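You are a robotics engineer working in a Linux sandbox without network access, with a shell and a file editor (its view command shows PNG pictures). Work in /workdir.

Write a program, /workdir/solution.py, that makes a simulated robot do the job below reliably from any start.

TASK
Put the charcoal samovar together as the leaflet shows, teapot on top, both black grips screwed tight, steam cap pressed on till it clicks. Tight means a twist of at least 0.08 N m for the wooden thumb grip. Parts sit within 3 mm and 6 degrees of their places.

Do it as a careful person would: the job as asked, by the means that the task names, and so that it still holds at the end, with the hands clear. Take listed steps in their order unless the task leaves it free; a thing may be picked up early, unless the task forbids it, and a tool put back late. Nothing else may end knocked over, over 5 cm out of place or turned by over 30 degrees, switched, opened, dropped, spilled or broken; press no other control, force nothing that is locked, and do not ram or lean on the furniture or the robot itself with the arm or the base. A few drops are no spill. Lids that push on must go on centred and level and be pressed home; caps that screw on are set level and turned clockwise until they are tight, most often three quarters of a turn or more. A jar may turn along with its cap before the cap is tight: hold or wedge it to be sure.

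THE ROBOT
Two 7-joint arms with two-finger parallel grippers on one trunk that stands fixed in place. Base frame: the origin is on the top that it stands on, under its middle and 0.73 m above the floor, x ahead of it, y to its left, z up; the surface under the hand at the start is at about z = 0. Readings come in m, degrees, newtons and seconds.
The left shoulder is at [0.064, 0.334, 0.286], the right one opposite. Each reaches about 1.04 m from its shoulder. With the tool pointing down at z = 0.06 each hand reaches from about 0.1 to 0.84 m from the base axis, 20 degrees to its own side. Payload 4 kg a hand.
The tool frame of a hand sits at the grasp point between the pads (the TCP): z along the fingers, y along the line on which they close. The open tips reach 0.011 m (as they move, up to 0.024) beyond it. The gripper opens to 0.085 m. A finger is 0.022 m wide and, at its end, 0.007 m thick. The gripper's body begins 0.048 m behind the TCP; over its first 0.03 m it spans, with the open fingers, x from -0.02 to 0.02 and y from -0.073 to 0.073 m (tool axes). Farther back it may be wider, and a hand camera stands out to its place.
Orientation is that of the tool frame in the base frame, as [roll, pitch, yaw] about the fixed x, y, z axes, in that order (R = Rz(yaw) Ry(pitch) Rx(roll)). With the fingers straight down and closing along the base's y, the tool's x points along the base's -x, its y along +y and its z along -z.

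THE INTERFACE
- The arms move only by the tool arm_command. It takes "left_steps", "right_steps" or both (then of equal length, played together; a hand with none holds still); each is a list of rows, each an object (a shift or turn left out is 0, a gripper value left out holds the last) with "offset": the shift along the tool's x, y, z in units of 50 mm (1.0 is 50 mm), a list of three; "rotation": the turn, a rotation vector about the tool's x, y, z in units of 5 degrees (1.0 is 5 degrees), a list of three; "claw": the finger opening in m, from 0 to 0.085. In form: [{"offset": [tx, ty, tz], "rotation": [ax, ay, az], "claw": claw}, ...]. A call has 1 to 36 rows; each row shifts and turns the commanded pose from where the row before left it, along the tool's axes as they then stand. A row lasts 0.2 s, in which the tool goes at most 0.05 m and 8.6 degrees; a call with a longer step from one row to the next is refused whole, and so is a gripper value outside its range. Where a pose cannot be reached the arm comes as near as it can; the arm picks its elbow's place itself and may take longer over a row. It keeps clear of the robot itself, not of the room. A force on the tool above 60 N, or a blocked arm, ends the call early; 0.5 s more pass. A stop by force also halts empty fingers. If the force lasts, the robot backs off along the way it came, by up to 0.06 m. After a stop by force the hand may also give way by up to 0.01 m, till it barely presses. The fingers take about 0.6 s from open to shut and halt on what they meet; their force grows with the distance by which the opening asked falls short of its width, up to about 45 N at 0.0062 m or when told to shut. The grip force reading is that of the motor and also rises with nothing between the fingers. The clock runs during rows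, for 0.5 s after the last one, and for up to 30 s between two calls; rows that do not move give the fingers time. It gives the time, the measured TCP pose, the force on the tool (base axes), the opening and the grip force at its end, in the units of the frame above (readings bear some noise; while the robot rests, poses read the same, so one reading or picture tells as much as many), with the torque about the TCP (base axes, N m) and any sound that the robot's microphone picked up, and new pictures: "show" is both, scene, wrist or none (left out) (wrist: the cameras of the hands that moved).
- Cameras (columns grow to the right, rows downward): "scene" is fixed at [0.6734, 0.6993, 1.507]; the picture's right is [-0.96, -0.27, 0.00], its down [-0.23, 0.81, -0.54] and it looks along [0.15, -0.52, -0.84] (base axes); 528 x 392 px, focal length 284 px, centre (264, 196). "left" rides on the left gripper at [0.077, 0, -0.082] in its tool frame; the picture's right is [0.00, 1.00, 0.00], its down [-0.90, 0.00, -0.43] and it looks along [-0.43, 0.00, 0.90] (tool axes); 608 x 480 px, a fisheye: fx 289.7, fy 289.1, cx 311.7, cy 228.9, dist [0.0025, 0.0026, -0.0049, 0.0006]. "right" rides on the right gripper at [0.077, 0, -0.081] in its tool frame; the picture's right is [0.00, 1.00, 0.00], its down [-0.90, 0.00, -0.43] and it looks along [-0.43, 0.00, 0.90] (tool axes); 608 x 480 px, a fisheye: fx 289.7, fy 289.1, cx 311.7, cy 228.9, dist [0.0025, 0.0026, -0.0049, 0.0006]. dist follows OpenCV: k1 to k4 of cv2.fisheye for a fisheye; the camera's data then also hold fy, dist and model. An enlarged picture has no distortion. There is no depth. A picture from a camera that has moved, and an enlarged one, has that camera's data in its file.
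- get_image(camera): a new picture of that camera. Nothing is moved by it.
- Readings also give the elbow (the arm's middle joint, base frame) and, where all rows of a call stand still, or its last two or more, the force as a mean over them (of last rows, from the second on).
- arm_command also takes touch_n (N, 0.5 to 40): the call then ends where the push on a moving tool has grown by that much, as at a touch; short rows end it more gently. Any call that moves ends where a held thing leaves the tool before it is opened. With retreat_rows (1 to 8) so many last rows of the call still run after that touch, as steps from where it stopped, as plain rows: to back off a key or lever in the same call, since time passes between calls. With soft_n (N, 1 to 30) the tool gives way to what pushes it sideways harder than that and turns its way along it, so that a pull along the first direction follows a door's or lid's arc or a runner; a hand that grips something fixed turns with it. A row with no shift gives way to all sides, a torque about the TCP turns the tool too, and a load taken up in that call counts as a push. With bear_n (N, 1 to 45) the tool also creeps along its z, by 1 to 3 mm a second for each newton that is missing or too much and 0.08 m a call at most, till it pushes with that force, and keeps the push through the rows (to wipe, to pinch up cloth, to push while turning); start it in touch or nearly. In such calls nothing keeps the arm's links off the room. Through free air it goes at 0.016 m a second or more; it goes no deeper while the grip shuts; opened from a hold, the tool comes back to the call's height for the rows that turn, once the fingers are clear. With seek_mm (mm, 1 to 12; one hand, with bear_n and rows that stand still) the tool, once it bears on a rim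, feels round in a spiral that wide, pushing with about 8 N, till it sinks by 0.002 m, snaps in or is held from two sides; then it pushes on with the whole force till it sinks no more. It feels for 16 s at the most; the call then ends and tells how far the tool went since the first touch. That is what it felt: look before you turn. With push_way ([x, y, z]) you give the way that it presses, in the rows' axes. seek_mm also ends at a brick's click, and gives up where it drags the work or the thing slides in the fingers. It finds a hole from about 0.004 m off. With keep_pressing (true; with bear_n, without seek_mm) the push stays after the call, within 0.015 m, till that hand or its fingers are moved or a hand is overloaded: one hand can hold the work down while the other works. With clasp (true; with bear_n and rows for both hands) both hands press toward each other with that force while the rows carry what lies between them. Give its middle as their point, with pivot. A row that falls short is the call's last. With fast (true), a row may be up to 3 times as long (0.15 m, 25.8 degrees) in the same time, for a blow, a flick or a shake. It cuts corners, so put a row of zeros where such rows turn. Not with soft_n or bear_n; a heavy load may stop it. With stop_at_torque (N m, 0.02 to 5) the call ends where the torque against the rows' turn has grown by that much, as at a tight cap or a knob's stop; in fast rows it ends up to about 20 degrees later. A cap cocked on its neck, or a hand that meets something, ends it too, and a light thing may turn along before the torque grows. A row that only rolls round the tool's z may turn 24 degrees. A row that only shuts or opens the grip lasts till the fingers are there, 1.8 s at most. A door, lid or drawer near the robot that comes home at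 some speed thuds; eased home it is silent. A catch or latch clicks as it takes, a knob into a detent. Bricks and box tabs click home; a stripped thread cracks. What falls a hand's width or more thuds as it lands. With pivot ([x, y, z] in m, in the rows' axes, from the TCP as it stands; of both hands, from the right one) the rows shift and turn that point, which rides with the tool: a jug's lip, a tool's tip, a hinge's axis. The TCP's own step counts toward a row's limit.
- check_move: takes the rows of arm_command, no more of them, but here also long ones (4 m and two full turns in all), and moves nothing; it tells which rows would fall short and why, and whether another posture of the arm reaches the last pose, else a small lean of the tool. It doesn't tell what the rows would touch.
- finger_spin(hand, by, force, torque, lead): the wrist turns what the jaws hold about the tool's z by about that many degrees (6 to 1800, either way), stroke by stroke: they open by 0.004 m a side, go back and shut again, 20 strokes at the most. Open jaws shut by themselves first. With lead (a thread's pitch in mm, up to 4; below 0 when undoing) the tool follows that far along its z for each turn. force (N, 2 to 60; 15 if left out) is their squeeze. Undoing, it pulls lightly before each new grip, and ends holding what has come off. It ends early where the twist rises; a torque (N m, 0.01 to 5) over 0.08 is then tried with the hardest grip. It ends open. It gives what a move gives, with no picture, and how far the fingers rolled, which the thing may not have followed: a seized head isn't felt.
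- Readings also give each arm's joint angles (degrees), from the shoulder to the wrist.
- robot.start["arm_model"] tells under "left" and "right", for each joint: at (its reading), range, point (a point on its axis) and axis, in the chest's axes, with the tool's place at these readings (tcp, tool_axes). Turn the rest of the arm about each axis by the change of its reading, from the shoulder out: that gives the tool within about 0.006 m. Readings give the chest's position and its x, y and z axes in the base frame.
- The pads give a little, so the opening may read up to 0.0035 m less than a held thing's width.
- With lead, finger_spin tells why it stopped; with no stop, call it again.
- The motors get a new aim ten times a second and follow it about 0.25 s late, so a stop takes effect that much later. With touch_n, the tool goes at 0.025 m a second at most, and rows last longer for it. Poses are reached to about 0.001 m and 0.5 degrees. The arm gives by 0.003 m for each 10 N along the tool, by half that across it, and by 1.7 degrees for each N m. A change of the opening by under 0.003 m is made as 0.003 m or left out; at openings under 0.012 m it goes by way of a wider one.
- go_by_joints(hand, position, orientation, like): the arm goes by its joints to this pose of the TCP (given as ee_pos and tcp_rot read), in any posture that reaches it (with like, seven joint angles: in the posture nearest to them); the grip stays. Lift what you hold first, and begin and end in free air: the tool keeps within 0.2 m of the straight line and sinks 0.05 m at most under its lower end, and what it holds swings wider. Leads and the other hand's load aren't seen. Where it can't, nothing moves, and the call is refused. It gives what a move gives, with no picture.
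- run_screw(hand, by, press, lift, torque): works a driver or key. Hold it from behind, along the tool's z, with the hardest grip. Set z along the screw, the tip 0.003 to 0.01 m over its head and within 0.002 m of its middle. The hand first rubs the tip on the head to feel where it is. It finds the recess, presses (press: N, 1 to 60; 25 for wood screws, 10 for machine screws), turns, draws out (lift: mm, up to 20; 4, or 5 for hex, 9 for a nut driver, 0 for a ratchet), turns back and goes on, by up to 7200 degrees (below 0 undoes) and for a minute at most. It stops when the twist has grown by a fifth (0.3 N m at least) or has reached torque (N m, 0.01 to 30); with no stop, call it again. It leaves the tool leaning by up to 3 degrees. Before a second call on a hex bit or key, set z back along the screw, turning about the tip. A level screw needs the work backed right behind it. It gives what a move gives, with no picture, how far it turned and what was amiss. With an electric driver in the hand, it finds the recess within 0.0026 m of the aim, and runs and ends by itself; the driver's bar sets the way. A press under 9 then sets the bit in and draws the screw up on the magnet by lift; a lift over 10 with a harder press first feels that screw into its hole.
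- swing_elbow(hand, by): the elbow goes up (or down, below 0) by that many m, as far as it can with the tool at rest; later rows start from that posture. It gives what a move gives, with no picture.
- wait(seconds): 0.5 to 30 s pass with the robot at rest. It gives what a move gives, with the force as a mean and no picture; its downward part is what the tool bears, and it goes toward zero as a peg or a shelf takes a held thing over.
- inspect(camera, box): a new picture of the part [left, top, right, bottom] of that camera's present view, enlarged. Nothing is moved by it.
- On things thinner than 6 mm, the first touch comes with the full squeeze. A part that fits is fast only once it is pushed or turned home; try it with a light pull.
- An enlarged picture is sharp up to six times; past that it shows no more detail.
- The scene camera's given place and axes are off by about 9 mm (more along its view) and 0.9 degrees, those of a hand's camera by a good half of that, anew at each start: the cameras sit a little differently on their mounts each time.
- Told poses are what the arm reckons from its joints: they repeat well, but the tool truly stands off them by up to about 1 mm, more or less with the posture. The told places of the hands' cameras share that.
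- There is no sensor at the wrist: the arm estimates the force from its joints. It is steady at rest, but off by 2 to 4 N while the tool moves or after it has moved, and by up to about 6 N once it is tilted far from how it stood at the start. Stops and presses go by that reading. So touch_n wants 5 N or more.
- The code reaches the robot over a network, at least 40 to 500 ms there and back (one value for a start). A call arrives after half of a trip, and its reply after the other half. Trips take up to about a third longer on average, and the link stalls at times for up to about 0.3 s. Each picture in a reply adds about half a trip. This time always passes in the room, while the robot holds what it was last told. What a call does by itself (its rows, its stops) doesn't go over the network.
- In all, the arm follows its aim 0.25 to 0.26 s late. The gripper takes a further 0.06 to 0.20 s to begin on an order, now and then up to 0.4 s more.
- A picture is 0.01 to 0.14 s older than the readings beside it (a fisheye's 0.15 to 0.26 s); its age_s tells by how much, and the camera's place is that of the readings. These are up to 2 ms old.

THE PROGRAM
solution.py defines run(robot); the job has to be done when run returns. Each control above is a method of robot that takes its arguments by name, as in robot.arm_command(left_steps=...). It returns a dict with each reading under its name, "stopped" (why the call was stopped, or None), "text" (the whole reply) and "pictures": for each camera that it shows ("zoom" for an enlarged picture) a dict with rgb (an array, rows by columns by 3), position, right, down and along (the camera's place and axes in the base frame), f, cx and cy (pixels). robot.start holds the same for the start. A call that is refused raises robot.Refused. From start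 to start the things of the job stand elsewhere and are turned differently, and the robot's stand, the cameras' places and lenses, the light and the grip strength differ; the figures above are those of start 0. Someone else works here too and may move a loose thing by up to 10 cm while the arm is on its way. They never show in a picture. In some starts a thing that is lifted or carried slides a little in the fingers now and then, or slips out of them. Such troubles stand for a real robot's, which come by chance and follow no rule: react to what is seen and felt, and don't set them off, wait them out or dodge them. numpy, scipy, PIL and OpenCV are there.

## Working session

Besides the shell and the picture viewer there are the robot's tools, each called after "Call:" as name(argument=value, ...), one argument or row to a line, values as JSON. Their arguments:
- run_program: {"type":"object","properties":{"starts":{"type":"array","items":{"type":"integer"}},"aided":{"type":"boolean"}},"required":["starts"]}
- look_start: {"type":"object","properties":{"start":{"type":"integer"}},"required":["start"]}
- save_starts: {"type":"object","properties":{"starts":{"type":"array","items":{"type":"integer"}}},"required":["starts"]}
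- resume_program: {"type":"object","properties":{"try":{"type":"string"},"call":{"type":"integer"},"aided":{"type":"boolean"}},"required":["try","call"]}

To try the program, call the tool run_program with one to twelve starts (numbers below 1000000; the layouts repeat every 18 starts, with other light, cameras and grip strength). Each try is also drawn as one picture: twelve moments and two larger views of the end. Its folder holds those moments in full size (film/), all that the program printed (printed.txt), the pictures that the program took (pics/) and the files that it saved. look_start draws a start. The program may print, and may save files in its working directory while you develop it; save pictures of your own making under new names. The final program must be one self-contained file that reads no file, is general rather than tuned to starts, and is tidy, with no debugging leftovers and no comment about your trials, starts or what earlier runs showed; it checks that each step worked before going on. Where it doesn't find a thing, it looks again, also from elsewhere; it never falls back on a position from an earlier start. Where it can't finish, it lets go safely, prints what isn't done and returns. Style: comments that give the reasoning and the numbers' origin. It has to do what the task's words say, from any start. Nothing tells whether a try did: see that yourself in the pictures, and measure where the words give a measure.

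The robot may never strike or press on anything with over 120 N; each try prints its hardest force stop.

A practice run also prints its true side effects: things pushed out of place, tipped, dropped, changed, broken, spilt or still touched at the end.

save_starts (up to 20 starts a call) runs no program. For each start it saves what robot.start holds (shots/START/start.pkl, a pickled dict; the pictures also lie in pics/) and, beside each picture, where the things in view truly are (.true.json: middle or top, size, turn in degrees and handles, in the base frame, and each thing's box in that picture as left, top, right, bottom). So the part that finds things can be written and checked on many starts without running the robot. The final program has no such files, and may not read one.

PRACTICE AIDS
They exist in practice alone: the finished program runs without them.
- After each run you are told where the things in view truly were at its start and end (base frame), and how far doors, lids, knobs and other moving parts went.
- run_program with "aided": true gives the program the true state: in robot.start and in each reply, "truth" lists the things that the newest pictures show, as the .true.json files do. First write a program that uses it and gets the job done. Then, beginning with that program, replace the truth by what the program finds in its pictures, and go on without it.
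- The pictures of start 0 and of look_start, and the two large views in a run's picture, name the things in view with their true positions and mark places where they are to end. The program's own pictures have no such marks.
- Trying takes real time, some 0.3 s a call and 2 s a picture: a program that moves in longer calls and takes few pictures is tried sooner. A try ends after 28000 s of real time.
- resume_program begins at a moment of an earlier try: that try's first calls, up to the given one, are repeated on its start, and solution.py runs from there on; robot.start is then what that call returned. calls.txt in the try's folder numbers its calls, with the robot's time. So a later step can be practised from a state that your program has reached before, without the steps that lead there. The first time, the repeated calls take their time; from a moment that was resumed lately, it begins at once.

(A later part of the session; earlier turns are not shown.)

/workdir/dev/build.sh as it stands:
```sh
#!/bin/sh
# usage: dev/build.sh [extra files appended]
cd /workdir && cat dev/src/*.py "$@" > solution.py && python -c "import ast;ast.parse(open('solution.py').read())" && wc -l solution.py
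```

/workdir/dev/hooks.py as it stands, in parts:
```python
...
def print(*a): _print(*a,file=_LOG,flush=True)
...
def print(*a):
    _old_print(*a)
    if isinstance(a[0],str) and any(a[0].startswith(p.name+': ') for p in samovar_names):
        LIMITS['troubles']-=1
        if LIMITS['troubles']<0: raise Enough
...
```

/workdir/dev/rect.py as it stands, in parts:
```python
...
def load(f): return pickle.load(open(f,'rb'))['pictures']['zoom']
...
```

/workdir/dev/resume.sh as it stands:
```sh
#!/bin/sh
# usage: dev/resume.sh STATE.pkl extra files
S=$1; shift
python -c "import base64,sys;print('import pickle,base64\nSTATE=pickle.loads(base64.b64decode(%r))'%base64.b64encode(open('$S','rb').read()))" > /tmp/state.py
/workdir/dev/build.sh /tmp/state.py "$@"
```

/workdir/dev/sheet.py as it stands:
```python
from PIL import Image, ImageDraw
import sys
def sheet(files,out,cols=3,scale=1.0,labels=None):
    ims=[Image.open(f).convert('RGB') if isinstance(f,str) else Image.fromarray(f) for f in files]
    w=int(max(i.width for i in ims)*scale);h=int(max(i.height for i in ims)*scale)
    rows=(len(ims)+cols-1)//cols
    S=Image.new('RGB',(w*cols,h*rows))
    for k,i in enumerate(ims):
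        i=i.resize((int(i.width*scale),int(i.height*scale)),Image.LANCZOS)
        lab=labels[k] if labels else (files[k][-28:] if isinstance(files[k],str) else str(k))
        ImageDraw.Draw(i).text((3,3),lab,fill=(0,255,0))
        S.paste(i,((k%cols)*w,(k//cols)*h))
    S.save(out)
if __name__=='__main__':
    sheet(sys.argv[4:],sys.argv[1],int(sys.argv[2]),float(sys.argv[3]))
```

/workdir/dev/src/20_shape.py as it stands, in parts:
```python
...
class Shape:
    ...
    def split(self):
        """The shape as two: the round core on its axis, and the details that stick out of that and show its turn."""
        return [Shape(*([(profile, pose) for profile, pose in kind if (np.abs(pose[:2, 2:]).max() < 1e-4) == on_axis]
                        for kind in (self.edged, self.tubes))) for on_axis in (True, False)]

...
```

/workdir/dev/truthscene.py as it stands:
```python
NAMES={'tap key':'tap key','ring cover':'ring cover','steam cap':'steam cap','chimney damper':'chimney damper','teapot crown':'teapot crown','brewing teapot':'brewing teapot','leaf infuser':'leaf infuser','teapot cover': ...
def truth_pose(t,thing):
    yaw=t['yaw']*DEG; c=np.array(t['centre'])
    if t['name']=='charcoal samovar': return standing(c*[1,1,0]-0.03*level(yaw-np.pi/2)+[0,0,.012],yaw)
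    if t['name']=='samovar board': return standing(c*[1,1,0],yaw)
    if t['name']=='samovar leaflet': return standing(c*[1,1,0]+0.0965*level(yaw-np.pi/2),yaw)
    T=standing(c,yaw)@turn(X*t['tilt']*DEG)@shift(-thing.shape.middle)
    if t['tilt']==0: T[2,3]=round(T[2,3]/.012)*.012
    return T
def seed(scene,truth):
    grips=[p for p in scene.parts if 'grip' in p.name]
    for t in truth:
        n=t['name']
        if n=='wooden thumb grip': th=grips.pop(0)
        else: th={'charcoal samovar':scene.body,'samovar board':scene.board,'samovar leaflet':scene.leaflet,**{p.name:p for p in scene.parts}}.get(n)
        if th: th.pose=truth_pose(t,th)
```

```bash
cd /workdir && cat dev/tt.py; cat dev/trace.py; sed -n '/ADVANCE left thumb grip/,/063_ring/p' runs/023_start4/log.txt | cut -c1-200; grep -n -i "spin" runs/023_start4/calls.txt | head -20; cat runs/023_start4/printed.txt | tail -40 | cut -c1-250
```

```text
import pickle,glob,sys
last={}
for f in sorted(glob.glob('runs/%03d_*/[0-9]*.pkl'%int(sys.argv[1])),key=lambda f:int(f.split('/')[-1].split('_')[0])):
    T=pickle.load(open(f,'rb')).get('truth') or ()
    for t in T:
        n=t['name']
        if not any(k in n for k in sys.argv[2:]): continue
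        s=(t['centre'],t['yaw'],t['tilt'])
        if last.get(n)!=s: print(f.split('/')[-1][:28],n,s)
        last[n]=s
LIMITS.update(advances=1)
_L={}
def trace(arm,tag):
    r=arm.reply; T=_START[1].r.get_image(camera='scene').get('truth') or (); _CALLS[0]+=1
    ch=[]
    for t in T:
        if any(k in t['name'] for k in('charcoal','key','ring')):
            s=(t['centre'],t['yaw'])
            if _L.get(t['name'])!=s: ch.append('%s %s'%(t['name'][:4],s))
            _L[t['name']]=s
    print('   ',tag,np.round(arm.pose[:3,3]*1e3,1),'F',r[arm.side+'_ft_force'],'T',r[arm.side+'_ft_torque'],'op %.1f'%(arm.opening*1e3),ch)
for _n in('roll','fingers','slide','sink'):
    def _mk(n):
        @wrapm(Arm,n)
        def _(old,self,*a,**k):
            r=old(self,*a,**k); trace(self,n); return r
    _mk(_n)
@wrapm(Arm,'note')
def _(old,self,reply):
    r=old(self,reply)
    if 'fingers rolled' in reply: trace(self,'SPIN')
    return r
t230 call 121 ADVANCE left thumb grip
t230 cpu 65 PLAN left thumb grip right cost 1.43 w 23 lean 4 tip [-0.  0. 11.] seat
  050_examine_left_thumb_grip anew 0.77 914 d [-0.2  0.2 -0.5] [ 3.5  0.4 -0.4] TRUE [  -2. -291.   -0.] tilt 0/0
  sink False [ 0.4 -0.4 -0.4] F [-0.2, -0.7, 1.5] op 37.6
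  051_held_left_thumb_grip sh 0.63 len 905 d [ 0.7 -0.6  0.1] [0.1 0.  0. ] TRUE [ 0.  1. -0.] tilt 0/0
  053_samovar_body sh 0.61 len 961 d [-0.3 -0.3  0. ] [0.  0.  0.2] TRUE [-0.5 -0.1] -0
  054_ring_cover sh 0.71 len 1755 d [0.3 0.  0. ] [0.  0.  0.1] TRUE [-0.  1.  0.] tilt 0/0 dyaw -0
  056_held_left_thumb_grip sh 0.57 len 807 d [-0.  0. -0.] [0.  0.1 0. ] TRUE [-1.  1. -0.] tilt 0/0
  sink True [ 0.2 -1.1  2. ] F [-0.7, -0.3, 2.0] op 22.8
  057_left_thumb_grip sh 0.64 len 1661 d [ 0.8 -0.1  0.9] [-0.5 -0.3  0. ] TRUE [-0.  1.  1.] tilt 1/0
  MISFIT left thumb grip aside 0.6 up 2.9 ang 0.5 due 1.1
t270 call 145 ADVANCE left thumb grip
  sink False [ 0.4  0.7 -0.1] F [-0.3, -0.4, 0.2] op 38.8
    t 344.4 right STOP  ['fingers rolled: 60.0'] F [0.3, 0.4, 0.1] op 0.0348
    t 353.9 right STOP  ['fingers rolled: 60.0'] F [0.1, -0.4, -0.2] op 0.0344
    t 370.0 right STOP the twist at the wrist rose to the torque asked for ['fingers rolled: 37.0'] F [-0.1, 0.4, -0.1] op 0.0344
    t 383.4 right STOP the twist at the wrist rose to the torque asked for ['fingers rolled: 2.0'] F [0.1, 0.0, -0.6] op 0.0348
t390 call 190 ADVANCE right thumb grip
t390 cpu 71 PLAN right thumb grip right cost 1.40 w 23 lean 0 tip [-0. -0. 11.] seat
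  059_examine_right_thumb_grip anew 0.73 827 d [-0.1 -1.1 -0. ] [ 0.  0. -0.] TRUE [-0.  2. -0.] tilt 0/0
  sink False [-0.2 -0.1 -0.2] F [0.0, 0.9, -0.1] op 36.9
  060_held_right_thumb_grip sh 0.61 len 875 d [-0.3 -0.2  0.4] [-0.1  0.2  0. ] TRUE [-1.  1. -0.] tilt 0/0
  062_samovar_body sh 0.34 len 473 d [5.6 9.1 2.9] [0.  0.  2.7] TRUE [1.1 0.3] -0
  063_ring_cover sh 0.17 len 356 d [1.9 7.5 0.6] [ 0.   0.  -3.1] TRUE [1. 5. 1.] tilt 0/0 dyaw -26
180:180 344.4 s finger_spin
182:182 353.9 s finger_spin
184:184 370.0 s finger_spin
186:186 383.4 s finger_spin
279:279 542.5 s finger_spin
281:281 552.1 s finger_spin
283:283 561.6 s finger_spin
285:285 577.3 s finger_spin
287:287 591.0 s finger_spin
['The samovar is put together.', 'END t927 cpu 124']
```

```bash
cd /workdir && sed -n 140,192p runs/023_start4/calls.txt | cut -c1-150; python - <<'E'
import pickle,glob
last={}
for f in sorted(glob.glob('runs/023_start4/[0-9]*.pkl'),key=lambda f:int(f.split('/')[-1].split('_')[0])):
    T=pickle.load(open(f,'rb')).get('truth') or ()
    for t in T:
        n=t['name']
        if not any(k in n for k in ('charcoal','ring','key')): continue
        s=(t['centre'],t['yaw'],t['tilt'])
        if last.get(n)!=s: print(f.split('/')[-1][:28],n,s)
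        last[n]=s
E
ls runs/023_start4 | grep -v '^[0-9]'
```

```text
140 266.0 s arm_command
141 267.4 s arm_command
142 267.5 s inspect
143 267.8 s check_move
144 269.9 s arm_command
145 270.0 s inspect
146 270.6 s check_move
147 273.2 s arm_command
148 274.8 s arm_command
149 278.2 s arm_command
150 280.1 s arm_command
151 283.1 s arm_command
152 284.7 s arm_command
153 287.5 s arm_command
154 289.1 s arm_command
155 291.0 s arm_command
156 293.7 s arm_command
157 294.8 s arm_command
158 297.5 s arm_command
159 299.1 s arm_command
160 300.1 s arm_command
161 302.8 s arm_command
162 303.8 s arm_command
163 306.6 s arm_command
164 308.2 s arm_command
165 309.9 s arm_command
166 312.8 s arm_command
167 313.8 s arm_command
168 316.5 s arm_command
169 318.1 s arm_command
170 319.8 s arm_command
171 322.6 s arm_command
172 324.0 s arm_command
173 326.7 s arm_command
174 328.4 s arm_command
175 330.0 s arm_command
176 332.7 s arm_command
177 333.7 s arm_command
178 336.4 s arm_command
179 338.0 s arm_command
180 344.4 s finger_spin
181 347.5 s arm_command
182 353.9 s finger_spin
183 357.1 s arm_command
184 370.0 s finger_spin
185 372.0 s arm_command
186 383.4 s finger_spin
187 385.2 s arm_command
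188 386.3 s arm_command
189 388.3 s arm_command
190 389.5 s arm_command
191 390.0 s check_move
192 392.6 s arm_command
003_samovar_body.pkl charcoal samovar ([0.453, -0.069, 0.112], -139.0, 0)
003_samovar_body.pkl tap key ([0.511, 0.072, 0.042], 117.0, 0)
003_samovar_body.pkl ring cover ([0.592, -0.248, 0.025], 56.0, 0)
030_held_tap_key.pkl tap key ([0.512, 0.073, 0.101], 117.0, 1)
032_samovar_body.pkl tap key ([0.367, -0.057, 0.155], 41.0, 0)
035_held_tap_key.pkl tap key ([0.407, -0.017, 0.154], 41.0, 0)
036_tap_key.pkl tap key ([0.408, -0.017, 0.12], 41.0, 0)
040_held_ring_cover.pkl ring cover ([0.593, -0.247, 0.085], 56.0, 0)
042_samovar_body.pkl ring cover ([0.373, -0.193, 0.305], -139.0, 0)
047_held_ring_cover.pkl ring cover ([0.473, -0.093, 0.235], -139.0, 0)
048_ring_cover.pkl ring cover ([0.473, -0.092, 0.184], -139.0, 0)
057_left_thumb_grip.pkl ring cover ([0.473, -0.093, 0.184], -139.0, 0)
059_examine_right_thumb_grip charcoal samovar ([0.452, -0.081, 0.112], -136.0, 0)
059_examine_right_thumb_grip tap key ([0.404, -0.032, 0.12], 46.0, 0)
059_examine_right_thumb_grip ring cover ([0.474, -0.104, 0.184], -127.0, 0)
075_right_thumb_grip.pkl ring cover ([0.474, -0.104, 0.184], -126.0, 0)
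077_examine_steam_cap.pkl ring cover ([0.473, -0.103, 0.184], -138.0, 0)
084_steam_cap.pkl ring cover ([0.474, -0.103, 0.184], -138.0, 0)
089_samovar_body.pkl ring cover ([0.473, -0.103, 0.184], -136.0, 0)
092_samovar_body.pkl ring cover ([0.474, -0.103, 0.184], -136.0, 0)
calls.txt
film
film.png
log.txt
pics
printed.txt
solution.py
state_045_bearings.pkl
state_070_tap_key.pkl
state_094_ring_cover.pkl
state_094_tap_key.pkl
state_121_left_thumb_grip.pkl
state_121_ring_cover.pkl
state_145_left_thumb_grip.pkl
state_190_right_thumb_grip.pkl
state_220_right_thumb_grip.pkl
state_244_right_thumb_grip.pkl
state_291_steam_cap.pkl
state_316_steam_cap.pkl
state_362_chimney_damper.pkl
state_386_chimney_damper.pkl
state_386_teapot_crown.pkl
state_410_brewing_teapot.pkl
state_410_teapot_crown.pkl
state_438_brewing_teapot.pkl
state_438_leaf_infuser.pkl
state_461_leaf_infuser.pkl
state_461_teapot_cover.pkl
state_486_teapot_cover.pkl
```

```bash
cd /workdir && dev/resume.sh runs/023_start4/state_145_left_thumb_grip.pkl dev/truthscene.py dev/hooks.py dev/trace.py
```

```text
2074 solution.py
```

Call:
resume_program(
  try="023_start4",
  call=145,
  aided=true,
)

```text
start 4: the program ran to its end; ended at 403 s after 88 calls; force stops 0; side effects: none; picture: runs/024_start4/film.png
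truly, at the start (base frame, m): charcoal samovar middle [0.453, -0.069, 0.112], turned -139.0 degrees; tap key middle [0.511, 0.072, 0.042], turned 117.0 degrees; ring cover middle [0.592, -0.248, 0.025], turned 56.0 degrees; chimney damper middle [0.518, -0.355, 0.019], turned 28.0 degrees; teapot crown middle [0.353, 0.093, 0.035], turned 92.0 degrees; brewing teapot middle [0.188, 0.034, 0.045], turned 157.0 degrees; leaf infuser middle [0.426, 0.228, 0.025], turned 77.0 degrees; teapot cover middle [0.138, 0.268, 0.027], turned -131.0 degrees; wooden thumb grip middle [0.672, -0.342, 0.025], turned 88.0 degrees; wooden thumb grip middle [0.674, -0.05, 0.025], turned -107.0 degrees; steam cap middle [0.594, -0.404, 0.021], turned -132.0 degrees; samovar board middle [0.439, -0.036, 0.018], turned 136.0 degrees; samovar leaflet middle [0.437, -0.487, 0.133], turned 139.0 degrees
truly, at the end (base frame, m): charcoal samovar middle [0.453, -0.069, 0.112], turned -139.0 degrees; tap key middle [0.407, -0.017, 0.12], turned 49.0 degrees; ring cover middle [0.473, -0.093, 0.184], turned -140.0 degrees; chimney damper middle [0.518, -0.356, 0.018], turned 30.0 degrees; teapot crown middle [0.353, 0.093, 0.035], turned 92.0 degrees; brewing teapot middle [0.188, 0.034, 0.045], turned 157.0 degrees; leaf infuser middle [0.426, 0.228, 0.025], turned 78.0 degrees; teapot cover middle [0.138, 0.268, 0.027], turned -131.0 degrees; wooden thumb grip middle [0.515, -0.057, 0.196], turned 174.0 degrees; wooden thumb grip middle [0.674, -0.05, 0.025], turned -107.0 degrees; steam cap middle [0.594, -0.404, 0.021], turned -132.0 degrees; samovar board middle [0.439, -0.036, 0.018], turned 136.0 degrees
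['    fingers [514.6 -55.1 278.2] F [1.2, 0.3, 0.1] T [-0.17, 0.23, -0.14] op 85.1 []', 'END t403 cpu 4']
```

```bash
cd /workdir && cut -c1-220 runs/024_start4/log.txt
```

```text
t270 call 145 ADVANCE left thumb grip
    fingers [514.  -56.1 263.4] F [0.5, 0.4, 0.1] T [-0.32, -0.1, -0.18] op 38.8 ['char ([0.453, -0.069, 0.112], -139.0)', 'tap  ([0.408, -0.017, 0.12], 41.0)', 'ring ([0.473, -0.093, 0.184], -139.0)']
  sink False [ 0.   0.5 -0.2] F [0.8, -0.7, 0.2] op 38.8
    sink [514.3 -54.6 218.1] F [0.8, -0.7, 0.2] T [0.0, 0.15, 0.18] op 38.8 []
    fingers [514.5 -54.8 218.4] F [1.1, -0.8, -0.4] T [-0.03, 0.04, 0.12] op 22.8 ['ring ([0.473, -0.092, 0.184], -139.0)']
    roll [513.1 -54.6 217.9] F [-2.3, -3.6, 0.7] T [-0.11, 0.03, 0.14] op 22.8 ['ring ([0.474, -0.092, 0.184], -136.0)']
    fingers [513.5 -54.1 217.9] F [-0.3, 0.4, 1.5] T [-0.18, -0.22, 0.14] op 31.5 []
    roll [513.9 -55.1 218.8] F [0.3, -0.3, 0.6] T [-0.19, 0.04, 0.02] op 31.5 []
    slide [515.2 -55.  217.7] F [-1.1, -0.2, 1.2] T [-0.14, -0.2, -0.13] op 31.5 []
    fingers [514.9 -54.7 217.9] F [-1.8, 0.3, 1.0] T [-0.17, -0.34, -0.17] op 22.8 ['ring ([0.474, -0.093, 0.184], -137.0)']
    roll [513.2 -54.3 218. ] F [-2.9, -4.4, 0.7] T [-0.13, -0.07, 0.03] op 22.8 ['tap  ([0.408, -0.016, 0.12], 41.0)', 'ring ([0.474, -0.092, 0.185], -136.0)']
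    fingers [513.4 -54.2 218. ] F [0.0, 0.6, 0.4] T [-0.16, -0.14, 0.04] op 31.5 ['tap  ([0.408, -0.017, 0.12], 41.0)', 'ring ([0.474, -0.092, 0.184], -135.0)']
    roll [514.6 -55.1 217.7] F [-0.8, 1.3, 0.5] T [-0.35, -0.07, 0.06] op 31.5 []
    slide [514.4 -54.5 219. ] F [-0.9, -0.2, 0.4] T [0.03, -0.38, 0.02] op 31.5 []
    fingers [514.6 -54.6 218.9] F [-1.9, -1.9, 0.6] T [0.25, -0.3, 0.24] op 22.8 ['ring ([0.474, -0.093, 0.184], -137.0)']
    roll [513.  -54.6 218.4] F [-4.3, -3.0, -0.3] T [-0.27, -0.19, 0.04] op 22.4 ['ring ([0.474, -0.092, 0.184], -136.0)']
    fingers [513.1 -54.6 218.3] F [0.9, 0.0, 0.7] T [-0.06, -0.11, 0.07] op 31.5 ['ring ([0.473, -0.092, 0.184], -135.0)']
    roll [514.5 -54.9 218.5] F [0.3, 0.6, 0.9] T [-0.14, -0.02, 0.0] op 31.5 []
    slide [514.3 -54.7 218.7] F [0.2, 0.7, 1.0] T [-0.15, -0.02, 0.01] op 31.5 []
    fingers [514.1 -55.1 218.7] F [0.3, 1.2, 0.9] T [-0.54, 0.0, -0.15] op 22.8 ['ring ([0.474, -0.093, 0.184], -137.0)']
    roll [513.  -54.3 217.8] F [-3.3, -2.0, 1.5] T [0.08, -0.12, -0.03] op 22.8 ['ring ([0.474, -0.092, 0.184], -136.0)']
    fingers [514.1 -55.  218.7] F [-0.2, -0.2, 0.7] T [-0.11, -0.03, 0.18] op 31.5 []
    roll [514.5 -55.3 218.3] F [0.5, -1.0, 0.1] T [0.0, 0.19, 0.17] op 31.5 []
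    slide [514.4 -55.  218.7] F [0.1, -0.9, 0.2] T [-0.02, 0.15, 0.17] op 31.5 []
    fingers [513.8 -55.1 218.8] F [0.5, -1.0, -0.6] T [0.15, 0.19, 0.11] op 22.8 ['ring ([0.474, -0.093, 0.184], -137.0)']
    roll [514.4 -55.3 217.9] F [-1.4, -0.3, 1.3] T [-0.16, -0.04, 0.0] op 22.4 ['tap  ([0.407, -0.017, 0.12], 49.0)', 'ring ([0.474, -0.092, 0.185], -138.0)']
    fingers [514.2 -54.2 218.4] F [0.3, 0.2, -0.3] T [-0.1, -0.07, 0.14] op 31.5 ['ring ([0.474, -0.092, 0.184], -138.0)']
    roll [514.5 -55.1 218.4] F [-1.0, 1.0, 1.3] T [-0.22, -0.21, 0.21] op 31.5 []
    slide [513.7 -54.7 218.2] F [-1.9, 0.2, 0.0] T [-0.13, -0.34, 0.19] op 31.5 []
    fingers [513.7 -54.7 218.1] F [-1.8, 0.3, 0.1] T [-0.2, -0.3, 0.2] op 22.8 ['ring ([0.473, -0.091, 0.184], -138.0)']
    roll [513.3 -54.4 217.7] F [-0.2, 1.5, -0.5] T [-0.4, 0.07, -0.05] op 22.8 ['ring ([0.472, -0.092, 0.184], -138.0)']
    fingers [513.5 -54.8 218.2] F [-0.1, 0.2, -0.9] T [-0.13, -0.09, -0.13] op 31.5 []
    roll [513.7 -54.9 217.7] F [-1.3, 1.0, 0.8] T [-0.22, -0.19, -0.07] op 31.5 []
    slide [514.3 -54.8 218.6] F [0.1, 1.8, 1.5] T [-0.46, 0.01, 0.0] op 31.5 []
    t 354.6 right STOP  ['fingers rolled: 60.0'] F [-0.5, 0.8, -0.1] op 0.0348
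    SPIN [514.5 -54.7 218.3] F [-0.5, 0.8, -0.1] T [-0.26, -0.27, -0.06] op 34.8 ['ring ([0.472, -0.091, 0.184], -138.0)']
    slide [514.5 -54.7 218.3] F [0.4, 0.2, 1.4] T [-0.23, -0.1, 0.07] op 34.8 []
    t 364.6 right STOP  ['fingers rolled: 60.0'] F [0.1, 0.8, 0.2] op 0.0344
    SPIN [514.3 -55.1 218.2] F [0.1, 0.8, 0.2] T [-0.27, 0.1, -0.02] op 34.4 ['ring ([0.472, -0.091, 0.184], -139.0)']
    slide [514.1 -54.7 218.3] F [0.2, 1.1, 1.3] T [-0.41, -0.06, 0.1] op 34.4 []
    t 381.6 right STOP the twist at the wrist rose to the torque asked for ['fingers rolled: 42.0'] F [-0.4, 0.2, 0.7] op 0.0344
    SPIN [514.6 -56.8 217.9] F [-0.4, 0.2, 0.7] T [-0.07, -0.09, 0.17] op 34.4 ['ring ([0.473, -0.093, 0.184], -139.0)']
    slide [514.5 -55.3 218.4] F [0.4, -0.2, -0.2] T [-0.13, -0.03, -0.1] op 34.4 []
    t 395.7 right STOP the twist at the wrist rose to the torque asked for ['fingers rolled: 2.0'] F [0.0, -0.2, 0.2] op 0.0344
    SPIN [515.6 -56.6 218. ] F [0.0, -0.2, 0.2] T [-0.09, -0.14, 0.17] op 34.4 ['ring ([0.473, -0.093, 0.184], -140.0)']
    slide [514.5 -54.9 218.4] F [0.1, 0.8, 0.7] T [-0.16, -0.05, 0.06] op 34.4 []
    fingers [514.5 -54.9 218.4] F [0.2, 0.8, 0.4] T [-0.17, -0.04, 0.07] op 42.4 []
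    slide [514.6 -55.  278.6] F [1.3, 0.1, -0.1] T [-0.14, 0.24, -0.14] op 42.4 []
    fingers [514.6 -55.1 278.2] F [1.2, 0.3, 0.1] T [-0.17, 0.23, -0.14] op 85.1 []
END t403 cpu 4
```

```bash
cd /workdir && cat > solution.py <<'E'
def run(robot):
    s = robot.start
    print({k: v for k, v in s.items() if k.startswith('right') or k in ('time', 'text')})
E
```

```text
(no output)
```

Call:
resume_program(
  try="023_start4",
  call=184,
  aided=true,
)

```text
start 4: the program ran to its end; ended at 370 s after 0 calls; force stops 0; side effects: none; picture: runs/025_start4/film.png
truly, at the start (base frame, m): charcoal samovar middle [0.453, -0.069, 0.112], turned -139.0 degrees; tap key middle [0.511, 0.072, 0.042], turned 117.0 degrees; ring cover middle [0.592, -0.248, 0.025], turned 56.0 degrees; chimney damper middle [0.518, -0.355, 0.019], turned 28.0 degrees; teapot crown middle [0.353, 0.093, 0.035], turned 92.0 degrees; brewing teapot middle [0.188, 0.034, 0.045], turned 157.0 degrees; leaf infuser middle [0.426, 0.228, 0.025], turned 77.0 degrees; teapot cover middle [0.138, 0.268, 0.027], turned -131.0 degrees; wooden thumb grip middle [0.672, -0.342, 0.025], turned 88.0 degrees; wooden thumb grip middle [0.674, -0.05, 0.025], turned -107.0 degrees; steam cap middle [0.594, -0.404, 0.021], turned -132.0 degrees; samovar board middle [0.439, -0.036, 0.018], turned 136.0 degrees; samovar leaflet middle [0.437, -0.487, 0.133], turned 139.0 degrees
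truly, at the end (base frame, m): charcoal samovar middle [0.452, -0.081, 0.112], turned -136.0 degrees; tap key middle [0.404, -0.032, 0.12], turned 46.0 degrees; ring cover middle [0.474, -0.104, 0.184], turned -125.0 degrees; chimney damper middle [0.518, -0.356, 0.018], turned 29.0 degrees; teapot crown middle [0.353, 0.093, 0.035], turned 92.0 degrees; brewing teapot middle [0.188, 0.034, 0.045], turned 157.0 degrees; leaf infuser middle [0.426, 0.228, 0.025], turned 78.0 degrees; teapot cover middle [0.138, 0.268, 0.027], turned -131.0 degrees; wooden thumb grip middle [0.506, -0.059, 0.196], turned -166.0 degrees; wooden thumb grip middle [0.674, -0.05, 0.025], turned -107.0 degrees; steam cap middle [0.594, -0.404, 0.021], turned -132.0 degrees; samovar board middle [0.439, -0.036, 0.018], turned 136.0 degrees
{'text': 'time: 370.0\nleft_ee_pos: [0.4438, 0.5116, 0.3697]\nleft_tcp_rot: [-180.0, 0.3, 24.7]\nleft_ft_force: [-0.5, 0.6, -1.1]\nleft_mean force: [-0.5, 0.62, -1.13]\nleft_ft_torque: [-0.07, -0.17, 0.08]\nleft_opening: 0.0851\nleft_gripper_force: 0.0\nleft_joint angles: [-16.1, 15.4, 13.1, 77.1, -3.4, 88.2, 4.2]\nleft_elbow: [0.1671, 0.3672, 0.691]\nright_ee_pos: [0.5151, -0.0557, 0.2178]\nright_tcp_rot: [179.9, 0.1, 25.2]\nright_ft_force: [-0.1, 0.4, -0.1]\nright_mean force: [-0.05, 0.64, 0.17]\nright_ft_torque: [-0.13, -0.2, -0.02]\nright_opening: 0.0344\nright_gripper_force: 0.1\nright_joint angles: [18.9, 36.1, -21.6, 75.1, 13.4, 71.3, -15.9]\nright_elbow: [0.2949, -0.2558, 0.627]\nchest position: [0.0, 0.0001, 0.2856]\nchest axes: [[1.0, 0.0, 0.0], [0.0, 1.0, 0.0], [0.0, 0.0, 1.0]]\nfingers rolled: 37.0\nstrokes: 2\nstopped: the twist at the wrist rose to the torque asked for', 'time': 370.0, 'right_ee_pos': [0.5151, -0.0557, 0.2178], 'right_tcp_rot':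 [179.9, 0.1, 25.2], 'right_ft_force': [-0.1, 0.4, -0.1], 'right_mean force': [-0.05, 0.64, 0.17], 'right_ft_torque': [-0.13, -0.2, -0.02], 'right_opening': 0.0344, 'right_gripper_force': 0.1, 'right_joint angles': [18.9, 36.1, -21.6, 75.1, 13.4, 71.3, -15.9], 'right_elbow': [0.2949, -0.2558, 0.627]}
```

Call:
resume_program(
  try="023_start4",
  call=166,
  aided=true,
)

```text
start 4: the program ran to its end; ended at 313 s after 0 calls; force stops 0; side effects: sv knob1 is still touched; picture: runs/026_start4/film.png
truly, at the start (base frame, m): charcoal samovar middle [0.453, -0.069, 0.112], turned -139.0 degrees; tap key middle [0.511, 0.072, 0.042], turned 117.0 degrees; ring cover middle [0.592, -0.248, 0.025], turned 56.0 degrees; chimney damper middle [0.518, -0.355, 0.019], turned 28.0 degrees; teapot crown middle [0.353, 0.093, 0.035], turned 92.0 degrees; brewing teapot middle [0.188, 0.034, 0.045], turned 157.0 degrees; leaf infuser middle [0.426, 0.228, 0.025], turned 77.0 degrees; teapot cover middle [0.138, 0.268, 0.027], turned -131.0 degrees; wooden thumb grip middle [0.672, -0.342, 0.025], turned 88.0 degrees; wooden thumb grip middle [0.674, -0.05, 0.025], turned -107.0 degrees; steam cap middle [0.594, -0.404, 0.021], turned -132.0 degrees; samovar board middle [0.439, -0.036, 0.018], turned 136.0 degrees; samovar leaflet middle [0.437, -0.487, 0.133], turned 139.0 degrees
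truly, at the end (base frame, m): charcoal samovar middle [0.453, -0.069, 0.112], turned -139.0 degrees; tap key middle [0.408, -0.017, 0.12], turned 41.0 degrees; ring cover middle [0.474, -0.092, 0.184], turned -137.0 degrees; chimney damper middle [0.518, -0.355, 0.018], turned 29.0 degrees; teapot crown middle [0.353, 0.093, 0.035], turned 92.0 degrees; brewing teapot middle [0.188, 0.034, 0.045], turned 157.0 degrees; leaf infuser middle [0.426, 0.228, 0.025], turned 78.0 degrees; teapot cover middle [0.138, 0.268, 0.027], turned -131.0 degrees; wooden thumb grip middle [0.514, -0.055, 0.197], turned -64.0 degrees; wooden thumb grip middle [0.674, -0.05, 0.025], turned -107.0 degrees; steam cap middle [0.594, -0.404, 0.021], turned -132.0 degrees; samovar board middle [0.439, -0.036, 0.018], turned 136.0 degrees
{'text': "time: 312.8\nleft_ee_pos: [0.4438, 0.5117, 0.3697]\nleft_tcp_rot: [-180.0, 0.3, 24.7]\nleft_ft_force: [-0.5, 0.6, -1.3]\nleft_ft_torque: [-0.09, -0.18, 0.09]\nleft_opening: 0.0851\nleft_gripper_force: 0.1\nleft_joint angles: [-16.1, 15.4, 13.1, 77.1, -3.4, 88.2, 4.2]\nleft_elbow: [0.1669, 0.367, 0.691]\nright_ee_pos: [0.5141, -0.0546, 0.2177]\nright_tcp_rot: [179.8, -0.1, -109.3]\nright_ft_force: [-0.4, -0.9, 0.6]\nright_ft_torque: [-0.42, 0.1, -0.11]\nright_opening: 0.0228\nright_gripper_force: 15.8\nright_joint angles: [65.3, 48.7, 71.6, 77.3, -45.7, 85.3, -106.3]\nright_elbow: [0.2028, -0.0429, 0.5591]\nright joints allow a turn about the tool's z of: [80.0, -350.0]\nchest position: [0.0, 0.0001, 0.2856]\nchest axes: [[1.0, 0.0, 0.0], [0.0, 1.0, 0.0], [0.0, 0.0, 1.0]]", 'time': 312.8, 'right_ee_pos': [0.5141, -0.0546, 0.2177], 'right_tcp_rot': [179.8, -0.1, -109.3], 'right_ft_force': [-0.4, -0.9, 0.6], 'right_ft_torque': [-0.42, 0.1, -0.11], 'right_opening':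 0.0228, 'right_gripper_force': 15.8, 'right_joint angles': [65.3, 48.7, 71.6, 77.3, -45.7, 85.3, -106.3], 'right_elbow': [0.2028, -0.0429, 0.5591], "right joints allow a turn about the tool's z of": [80.0, -350.0]}
```

Call:
resume_program(
  try="023_start4",
  call=183,
  aided=true,
)

```text
start 4: the program ran to its end; ended at 357 s after 0 calls; force stops 0; side effects: none; picture: runs/027_start4/film.png
truly, at the start (base frame, m): charcoal samovar middle [0.453, -0.069, 0.112], turned -139.0 degrees; tap key middle [0.511, 0.072, 0.042], turned 117.0 degrees; ring cover middle [0.592, -0.248, 0.025], turned 56.0 degrees; chimney damper middle [0.518, -0.355, 0.019], turned 28.0 degrees; teapot crown middle [0.353, 0.093, 0.035], turned 92.0 degrees; brewing teapot middle [0.188, 0.034, 0.045], turned 157.0 degrees; leaf infuser middle [0.426, 0.228, 0.025], turned 77.0 degrees; teapot cover middle [0.138, 0.268, 0.027], turned -131.0 degrees; wooden thumb grip middle [0.672, -0.342, 0.025], turned 88.0 degrees; wooden thumb grip middle [0.674, -0.05, 0.025], turned -107.0 degrees; steam cap middle [0.594, -0.404, 0.021], turned -132.0 degrees; samovar board middle [0.439, -0.036, 0.018], turned 136.0 degrees; samovar leaflet middle [0.437, -0.487, 0.133], turned 139.0 degrees
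truly, at the end (base frame, m): charcoal samovar middle [0.452, -0.081, 0.112], turned -136.0 degrees; tap key middle [0.404, -0.032, 0.12], turned 46.0 degrees; ring cover middle [0.473, -0.103, 0.184], turned -126.0 degrees; chimney damper middle [0.518, -0.356, 0.018], turned 29.0 degrees; teapot crown middle [0.353, 0.093, 0.035], turned 92.0 degrees; brewing teapot middle [0.188, 0.034, 0.045], turned 157.0 degrees; leaf infuser middle [0.426, 0.228, 0.025], turned 78.0 degrees; teapot cover middle [0.138, 0.268, 0.027], turned -131.0 degrees; wooden thumb grip middle [0.505, -0.058, 0.196], turned -117.0 degrees; wooden thumb grip middle [0.674, -0.05, 0.025], turned -107.0 degrees; steam cap middle [0.594, -0.404, 0.021], turned -132.0 degrees; samovar board middle [0.439, -0.036, 0.018], turned 136.0 degrees
{'text': "time: 357.1\nleft_ee_pos: [0.4438, 0.5116, 0.3697]\nleft_tcp_rot: [-180.0, 0.3, 24.7]\nleft_ft_force: [-0.5, 0.6, -1.2]\nleft_mean force: [-0.47, 0.61, -1.18]\nleft_ft_torque: [-0.07, -0.17, 0.08]\nleft_opening: 0.0851\nleft_gripper_force: 0.0\nleft_joint angles: [-16.1, 15.4, 13.1, 77.1, -3.4, 88.2, 4.2]\nleft_elbow: [0.1671, 0.3672, 0.691]\nright_ee_pos: [0.5142, -0.0548, 0.2181]\nright_tcp_rot: [180.0, 0.4, 40.6]\nright_ft_force: [0.8, 0.0, 0.3]\nright_mean force: [0.73, 0.21, 0.33]\nright_ft_torque: [-0.16, 0.01, -0.01]\nright_opening: 0.0344\nright_gripper_force: 0.1\nright_joint angles: [16.5, 37.2, -26.6, 74.5, 16.5, 72.5, -2.9]\nright_elbow: [0.3029, -0.2638, 0.623]\nright joints allow a turn about the tool's z of: [220.0, -210.0]\nchest position: [0.0, 0.0001, 0.2856]\nchest axes: [[1.0, 0.0, 0.0], [0.0, 1.0, 0.0], [0.0, 0.0, 1.0]]", 'time': 357.1, 'right_ee_pos': [0.5142, -0.0548, 0.2181], 'right_tcp_rot': [180.0, 0.4, 40.6], 'right_ft_force':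 [0.8, 0.0, 0.3], 'right_mean force': [0.73, 0.21, 0.33], 'right_ft_torque': [-0.16, 0.01, -0.01], 'right_opening': 0.0344, 'right_gripper_force': 0.1, 'right_joint angles': [16.5, 37.2, -26.6, 74.5, 16.5, 72.5, -2.9], 'right_elbow': [0.3029, -0.2638, 0.623], "right joints allow a turn about the tool's z of": [220.0, -210.0]}
```

```bash
cd /workdir; cat > solution.py <<'E'
def run(robot):
    s = robot.start
    print([s.get(k) for k in ('time', 'right_ee_pos', 'right_tcp_rot', 'right_ft_force', 'right_opening', 'right_joint angles')])
E
```

```text
(no output)
```

Call:
resume_program(
  try="023_start4",
  call=176,
  aided=true,
)

```text
start 4: the program ran to its end; ended at 333 s after 0 calls; force stops 0; side effects: sv knob1 is still touched; picture: runs/028_start4/film.png
truly, at the start (base frame, m): charcoal samovar middle [0.453, -0.069, 0.112], turned -139.0 degrees; tap key middle [0.511, 0.072, 0.042], turned 117.0 degrees; ring cover middle [0.592, -0.248, 0.025], turned 56.0 degrees; chimney damper middle [0.518, -0.355, 0.019], turned 28.0 degrees; teapot crown middle [0.353, 0.093, 0.035], turned 92.0 degrees; brewing teapot middle [0.188, 0.034, 0.045], turned 157.0 degrees; leaf infuser middle [0.426, 0.228, 0.025], turned 77.0 degrees; teapot cover middle [0.138, 0.268, 0.027], turned -131.0 degrees; wooden thumb grip middle [0.672, -0.342, 0.025], turned 88.0 degrees; wooden thumb grip middle [0.674, -0.05, 0.025], turned -107.0 degrees; steam cap middle [0.594, -0.404, 0.021], turned -132.0 degrees; samovar board middle [0.439, -0.036, 0.018], turned 136.0 degrees; samovar leaflet middle [0.437, -0.487, 0.133], turned 139.0 degrees
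truly, at the end (base frame, m): charcoal samovar middle [0.453, -0.069, 0.112], turned -139.0 degrees; tap key middle [0.408, -0.017, 0.12], turned 41.0 degrees; ring cover middle [0.474, -0.092, 0.184], turned -136.0 degrees; chimney damper middle [0.518, -0.355, 0.018], turned 29.0 degrees; teapot crown middle [0.353, 0.093, 0.035], turned 92.0 degrees; brewing teapot middle [0.188, 0.034, 0.045], turned 157.0 degrees; leaf infuser middle [0.426, 0.228, 0.025], turned 78.0 degrees; teapot cover middle [0.138, 0.268, 0.027], turned -131.0 degrees; wooden thumb grip middle [0.513, -0.054, 0.196], turned -6.0 degrees; wooden thumb grip middle [0.674, -0.05, 0.025], turned -107.0 degrees; steam cap middle [0.594, -0.404, 0.021], turned -132.0 degrees; samovar board middle [0.439, -0.036, 0.018], turned 136.0 degrees
[332.7, [0.5131, -0.0541, 0.2179], [-179.9, 0.3, -109.5], [-1.3, -2.3, 0.7], 0.0228, [65.8, 48.4, 71.7, 78.0, -45.7, 84.5, -106.4]]
```

Call:
resume_program(
  try="023_start4",
  call=180,
  aided=true,
)

```text
start 4: the program ran to its end; ended at 344 s after 0 calls; force stops 0; side effects: none; picture: runs/029_start4/film.png
truly, at the start (base frame, m): charcoal samovar middle [0.453, -0.069, 0.112], turned -139.0 degrees; tap key middle [0.511, 0.072, 0.042], turned 117.0 degrees; ring cover middle [0.592, -0.248, 0.025], turned 56.0 degrees; chimney damper middle [0.518, -0.355, 0.019], turned 28.0 degrees; teapot crown middle [0.353, 0.093, 0.035], turned 92.0 degrees; brewing teapot middle [0.188, 0.034, 0.045], turned 157.0 degrees; leaf infuser middle [0.426, 0.228, 0.025], turned 77.0 degrees; teapot cover middle [0.138, 0.268, 0.027], turned -131.0 degrees; wooden thumb grip middle [0.672, -0.342, 0.025], turned 88.0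 degrees; wooden thumb grip middle [0.674, -0.05, 0.025], turned -107.0 degrees; steam cap middle [0.594, -0.404, 0.021], turned -132.0 degrees; samovar board middle [0.439, -0.036, 0.018], turned 136.0 degrees; samovar leaflet middle [0.437, -0.487, 0.133], turned 139.0 degrees
truly, at the end (base frame, m): charcoal samovar middle [0.453, -0.069, 0.112], turned -139.0 degrees; tap key middle [0.408, -0.017, 0.12], turned 41.0 degrees; ring cover middle [0.473, -0.092, 0.184], turned -137.0 degrees; chimney damper middle [0.518, -0.356, 0.018], turned 29.0 degrees; teapot crown middle [0.353, 0.093, 0.035], turned 92.0 degrees; brewing teapot middle [0.188, 0.034, 0.045], turned 157.0 degrees; leaf infuser middle [0.426, 0.228, 0.025], turned 78.0 degrees; teapot cover middle [0.138, 0.268, 0.027], turned -131.0 degrees; wooden thumb grip middle [0.514, -0.055, 0.196], turned -67.0 degrees; wooden thumb grip middle [0.674, -0.05, 0.025], turned -107.0 degrees; steam cap middle [0.594, -0.404, 0.021], turned -132.0 degrees; samovar board middle [0.439, -0.036, 0.018], turned 136.0 degrees
[344.4, [0.5138, -0.055, 0.2179], [-179.9, -0.1, -18.9], [0.3, 0.4, 0.1], 0.0348, [18.5, 36.0, -22.5, 75.5, 13.7, 71.0, -60.5]]
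```

Call:
resume_program(
  try="023_start4",
  call=182,
  aided=true,
)

```text
start 4: the program ran to its end; ended at 354 s after 0 calls; force stops 0; side effects: none; picture: runs/030_start4/film.png
truly, at the start (base frame, m): charcoal samovar middle [0.453, -0.069, 0.112], turned -139.0 degrees; tap key middle [0.511, 0.072, 0.042], turned 117.0 degrees; ring cover middle [0.592, -0.248, 0.025], turned 56.0 degrees; chimney damper middle [0.518, -0.355, 0.019], turned 28.0 degrees; teapot crown middle [0.353, 0.093, 0.035], turned 92.0 degrees; brewing teapot middle [0.188, 0.034, 0.045], turned 157.0 degrees; leaf infuser middle [0.426, 0.228, 0.025], turned 77.0 degrees; teapot cover middle [0.138, 0.268, 0.027], turned -131.0 degrees; wooden thumb grip middle [0.672, -0.342, 0.025], turned 88.0 degrees; wooden thumb grip middle [0.674, -0.05, 0.025], turned -107.0 degrees; steam cap middle [0.594, -0.404, 0.021], turned -132.0 degrees; samovar board middle [0.439, -0.036, 0.018], turned 136.0 degrees; samovar leaflet middle [0.437, -0.487, 0.133], turned 139.0 degrees
truly, at the end (base frame, m): charcoal samovar middle [0.452, -0.081, 0.112], turned -136.0 degrees; tap key middle [0.404, -0.032, 0.12], turned 46.0 degrees; ring cover middle [0.473, -0.103, 0.184], turned -126.0 degrees; chimney damper middle [0.518, -0.356, 0.018], turned 29.0 degrees; teapot crown middle [0.353, 0.093, 0.035], turned 92.0 degrees; brewing teapot middle [0.188, 0.034, 0.045], turned 157.0 degrees; leaf infuser middle [0.426, 0.228, 0.025], turned 78.0 degrees; teapot cover middle [0.138, 0.268, 0.027], turned -131.0 degrees; wooden thumb grip middle [0.505, -0.058, 0.196], turned -117.0 degrees; wooden thumb grip middle [0.674, -0.05, 0.025], turned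 -107.0 degrees; steam cap middle [0.594, -0.404, 0.021], turned -132.0 degrees; samovar board middle [0.439, -0.036, 0.018], turned 136.0 degrees; samovar leaflet middle [0.437, -0.487, 0.133], turned 139.0 degrees
[353.9, [0.5124, -0.0567, 0.2179], [180.0, 0.1, -19.1], [0.1, -0.4, -0.2], 0.0344, [23.5, 34.7, -13.0, 75.9, 7.7, 70.4, -56.0]]
```

```bash
cd /workdir/runs/023_start4 && ls | grep jpg | sed -n '60,150p' | tr '\n' ' '; cd /workdir; python dev/sheet.py viz/a.png 3 0.8 runs/023_start4/{062,065,080,098,107,143}_*.jpg
```

```text
060_held_right_thumb_grip.jpg 061_glance_right.jpg 062_samovar_body.jpg 063_ring_cover.jpg 064_ring_cover.jpg 065_samovar_body.jpg 066_glance_right.jpg 067_samovar_body.jpg 068_examine_right_thumb_grip.jpg 069_held_right_thumb_grip.jpg 070_glance_right.jpg 071_samovar_body.jpg 072_ring_cover.jpg 073_ring_cover.jpg 074_held_right_thumb_grip.jpg 075_right_thumb_grip.jpg 076_right_thumb_grip.jpg 077_examine_steam_cap.jpg 078_held_steam_cap.jpg 079_glance_right.jpg 080_samovar_body.jpg 081_ring_cover.jpg 082_ring_cover.jpg 083_held_steam_cap.jpg 084_steam_cap.jpg 085_steam_cap.jpg 086_samovar_body.jpg 087_ring_cover.jpg 088_ring_cover.jpg 089_samovar_body.jpg 090_ring_cover.jpg 091_ring_cover.jpg 092_samovar_body.jpg 093_ring_cover.jpg 094_ring_cover.jpg 095_examine_chimney_damper.jpg 096_held_chimney_damper.jpg 097_glance_right.jpg 098_samovar_body.jpg 099_samovar_body.jpg 100_samovar_body.jpg 101_held_chimney_damper.jpg 102_chimney_damper.jpg 103_chimney_damper.jpg 104_examine_teapot_crown.jpg 105_held_teapot_crown.jpg 106_glance_right.jpg 107_samovar_body.jpg 108_samovar_body.jpg 109_samovar_body.jpg 110_held_teapot_crown.jpg 111_teapot_crown.jpg 112_teapot_crown.jpg 113_examine_brewing_teapot.jpg 114_glance_left.jpg 115_held_brewing_teapot.jpg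 116_glance_left.jpg 117_samovar_body.jpg 118_teapot_crown.jpg 119_teapot_crown.jpg 120_glance_left.jpg 121_held_brewing_teapot.jpg 122_brewing_teapot.jpg 123_brewing_teapot.jpg 124_examine_leaf_infuser.jpg 125_held_leaf_infuser.jpg 126_samovar_body.jpg 127_brewing_teapot.jpg 128_brewing_teapot.jpg 129_held_leaf_infuser.jpg 130_leaf_infuser.jpg 131_leaf_infuser.jpg 132_examine_teapot_cover.jpg 133_held_teapot_cover.jpg 134_samovar_body.jpg 135_leaf_infuser.jpg 136_leaf_infuser.jpg 137_held_teapot_cover.jpg 138_teapot_cover.jpg 139_teapot_cover.jpg 140_samovar_body.jpg 141_brewing_teapot.jpg 142_brewing_teapot.jpg 143_samovar_body.jpg 144_tap_key.jpg 145_tap_key.jpg 
```

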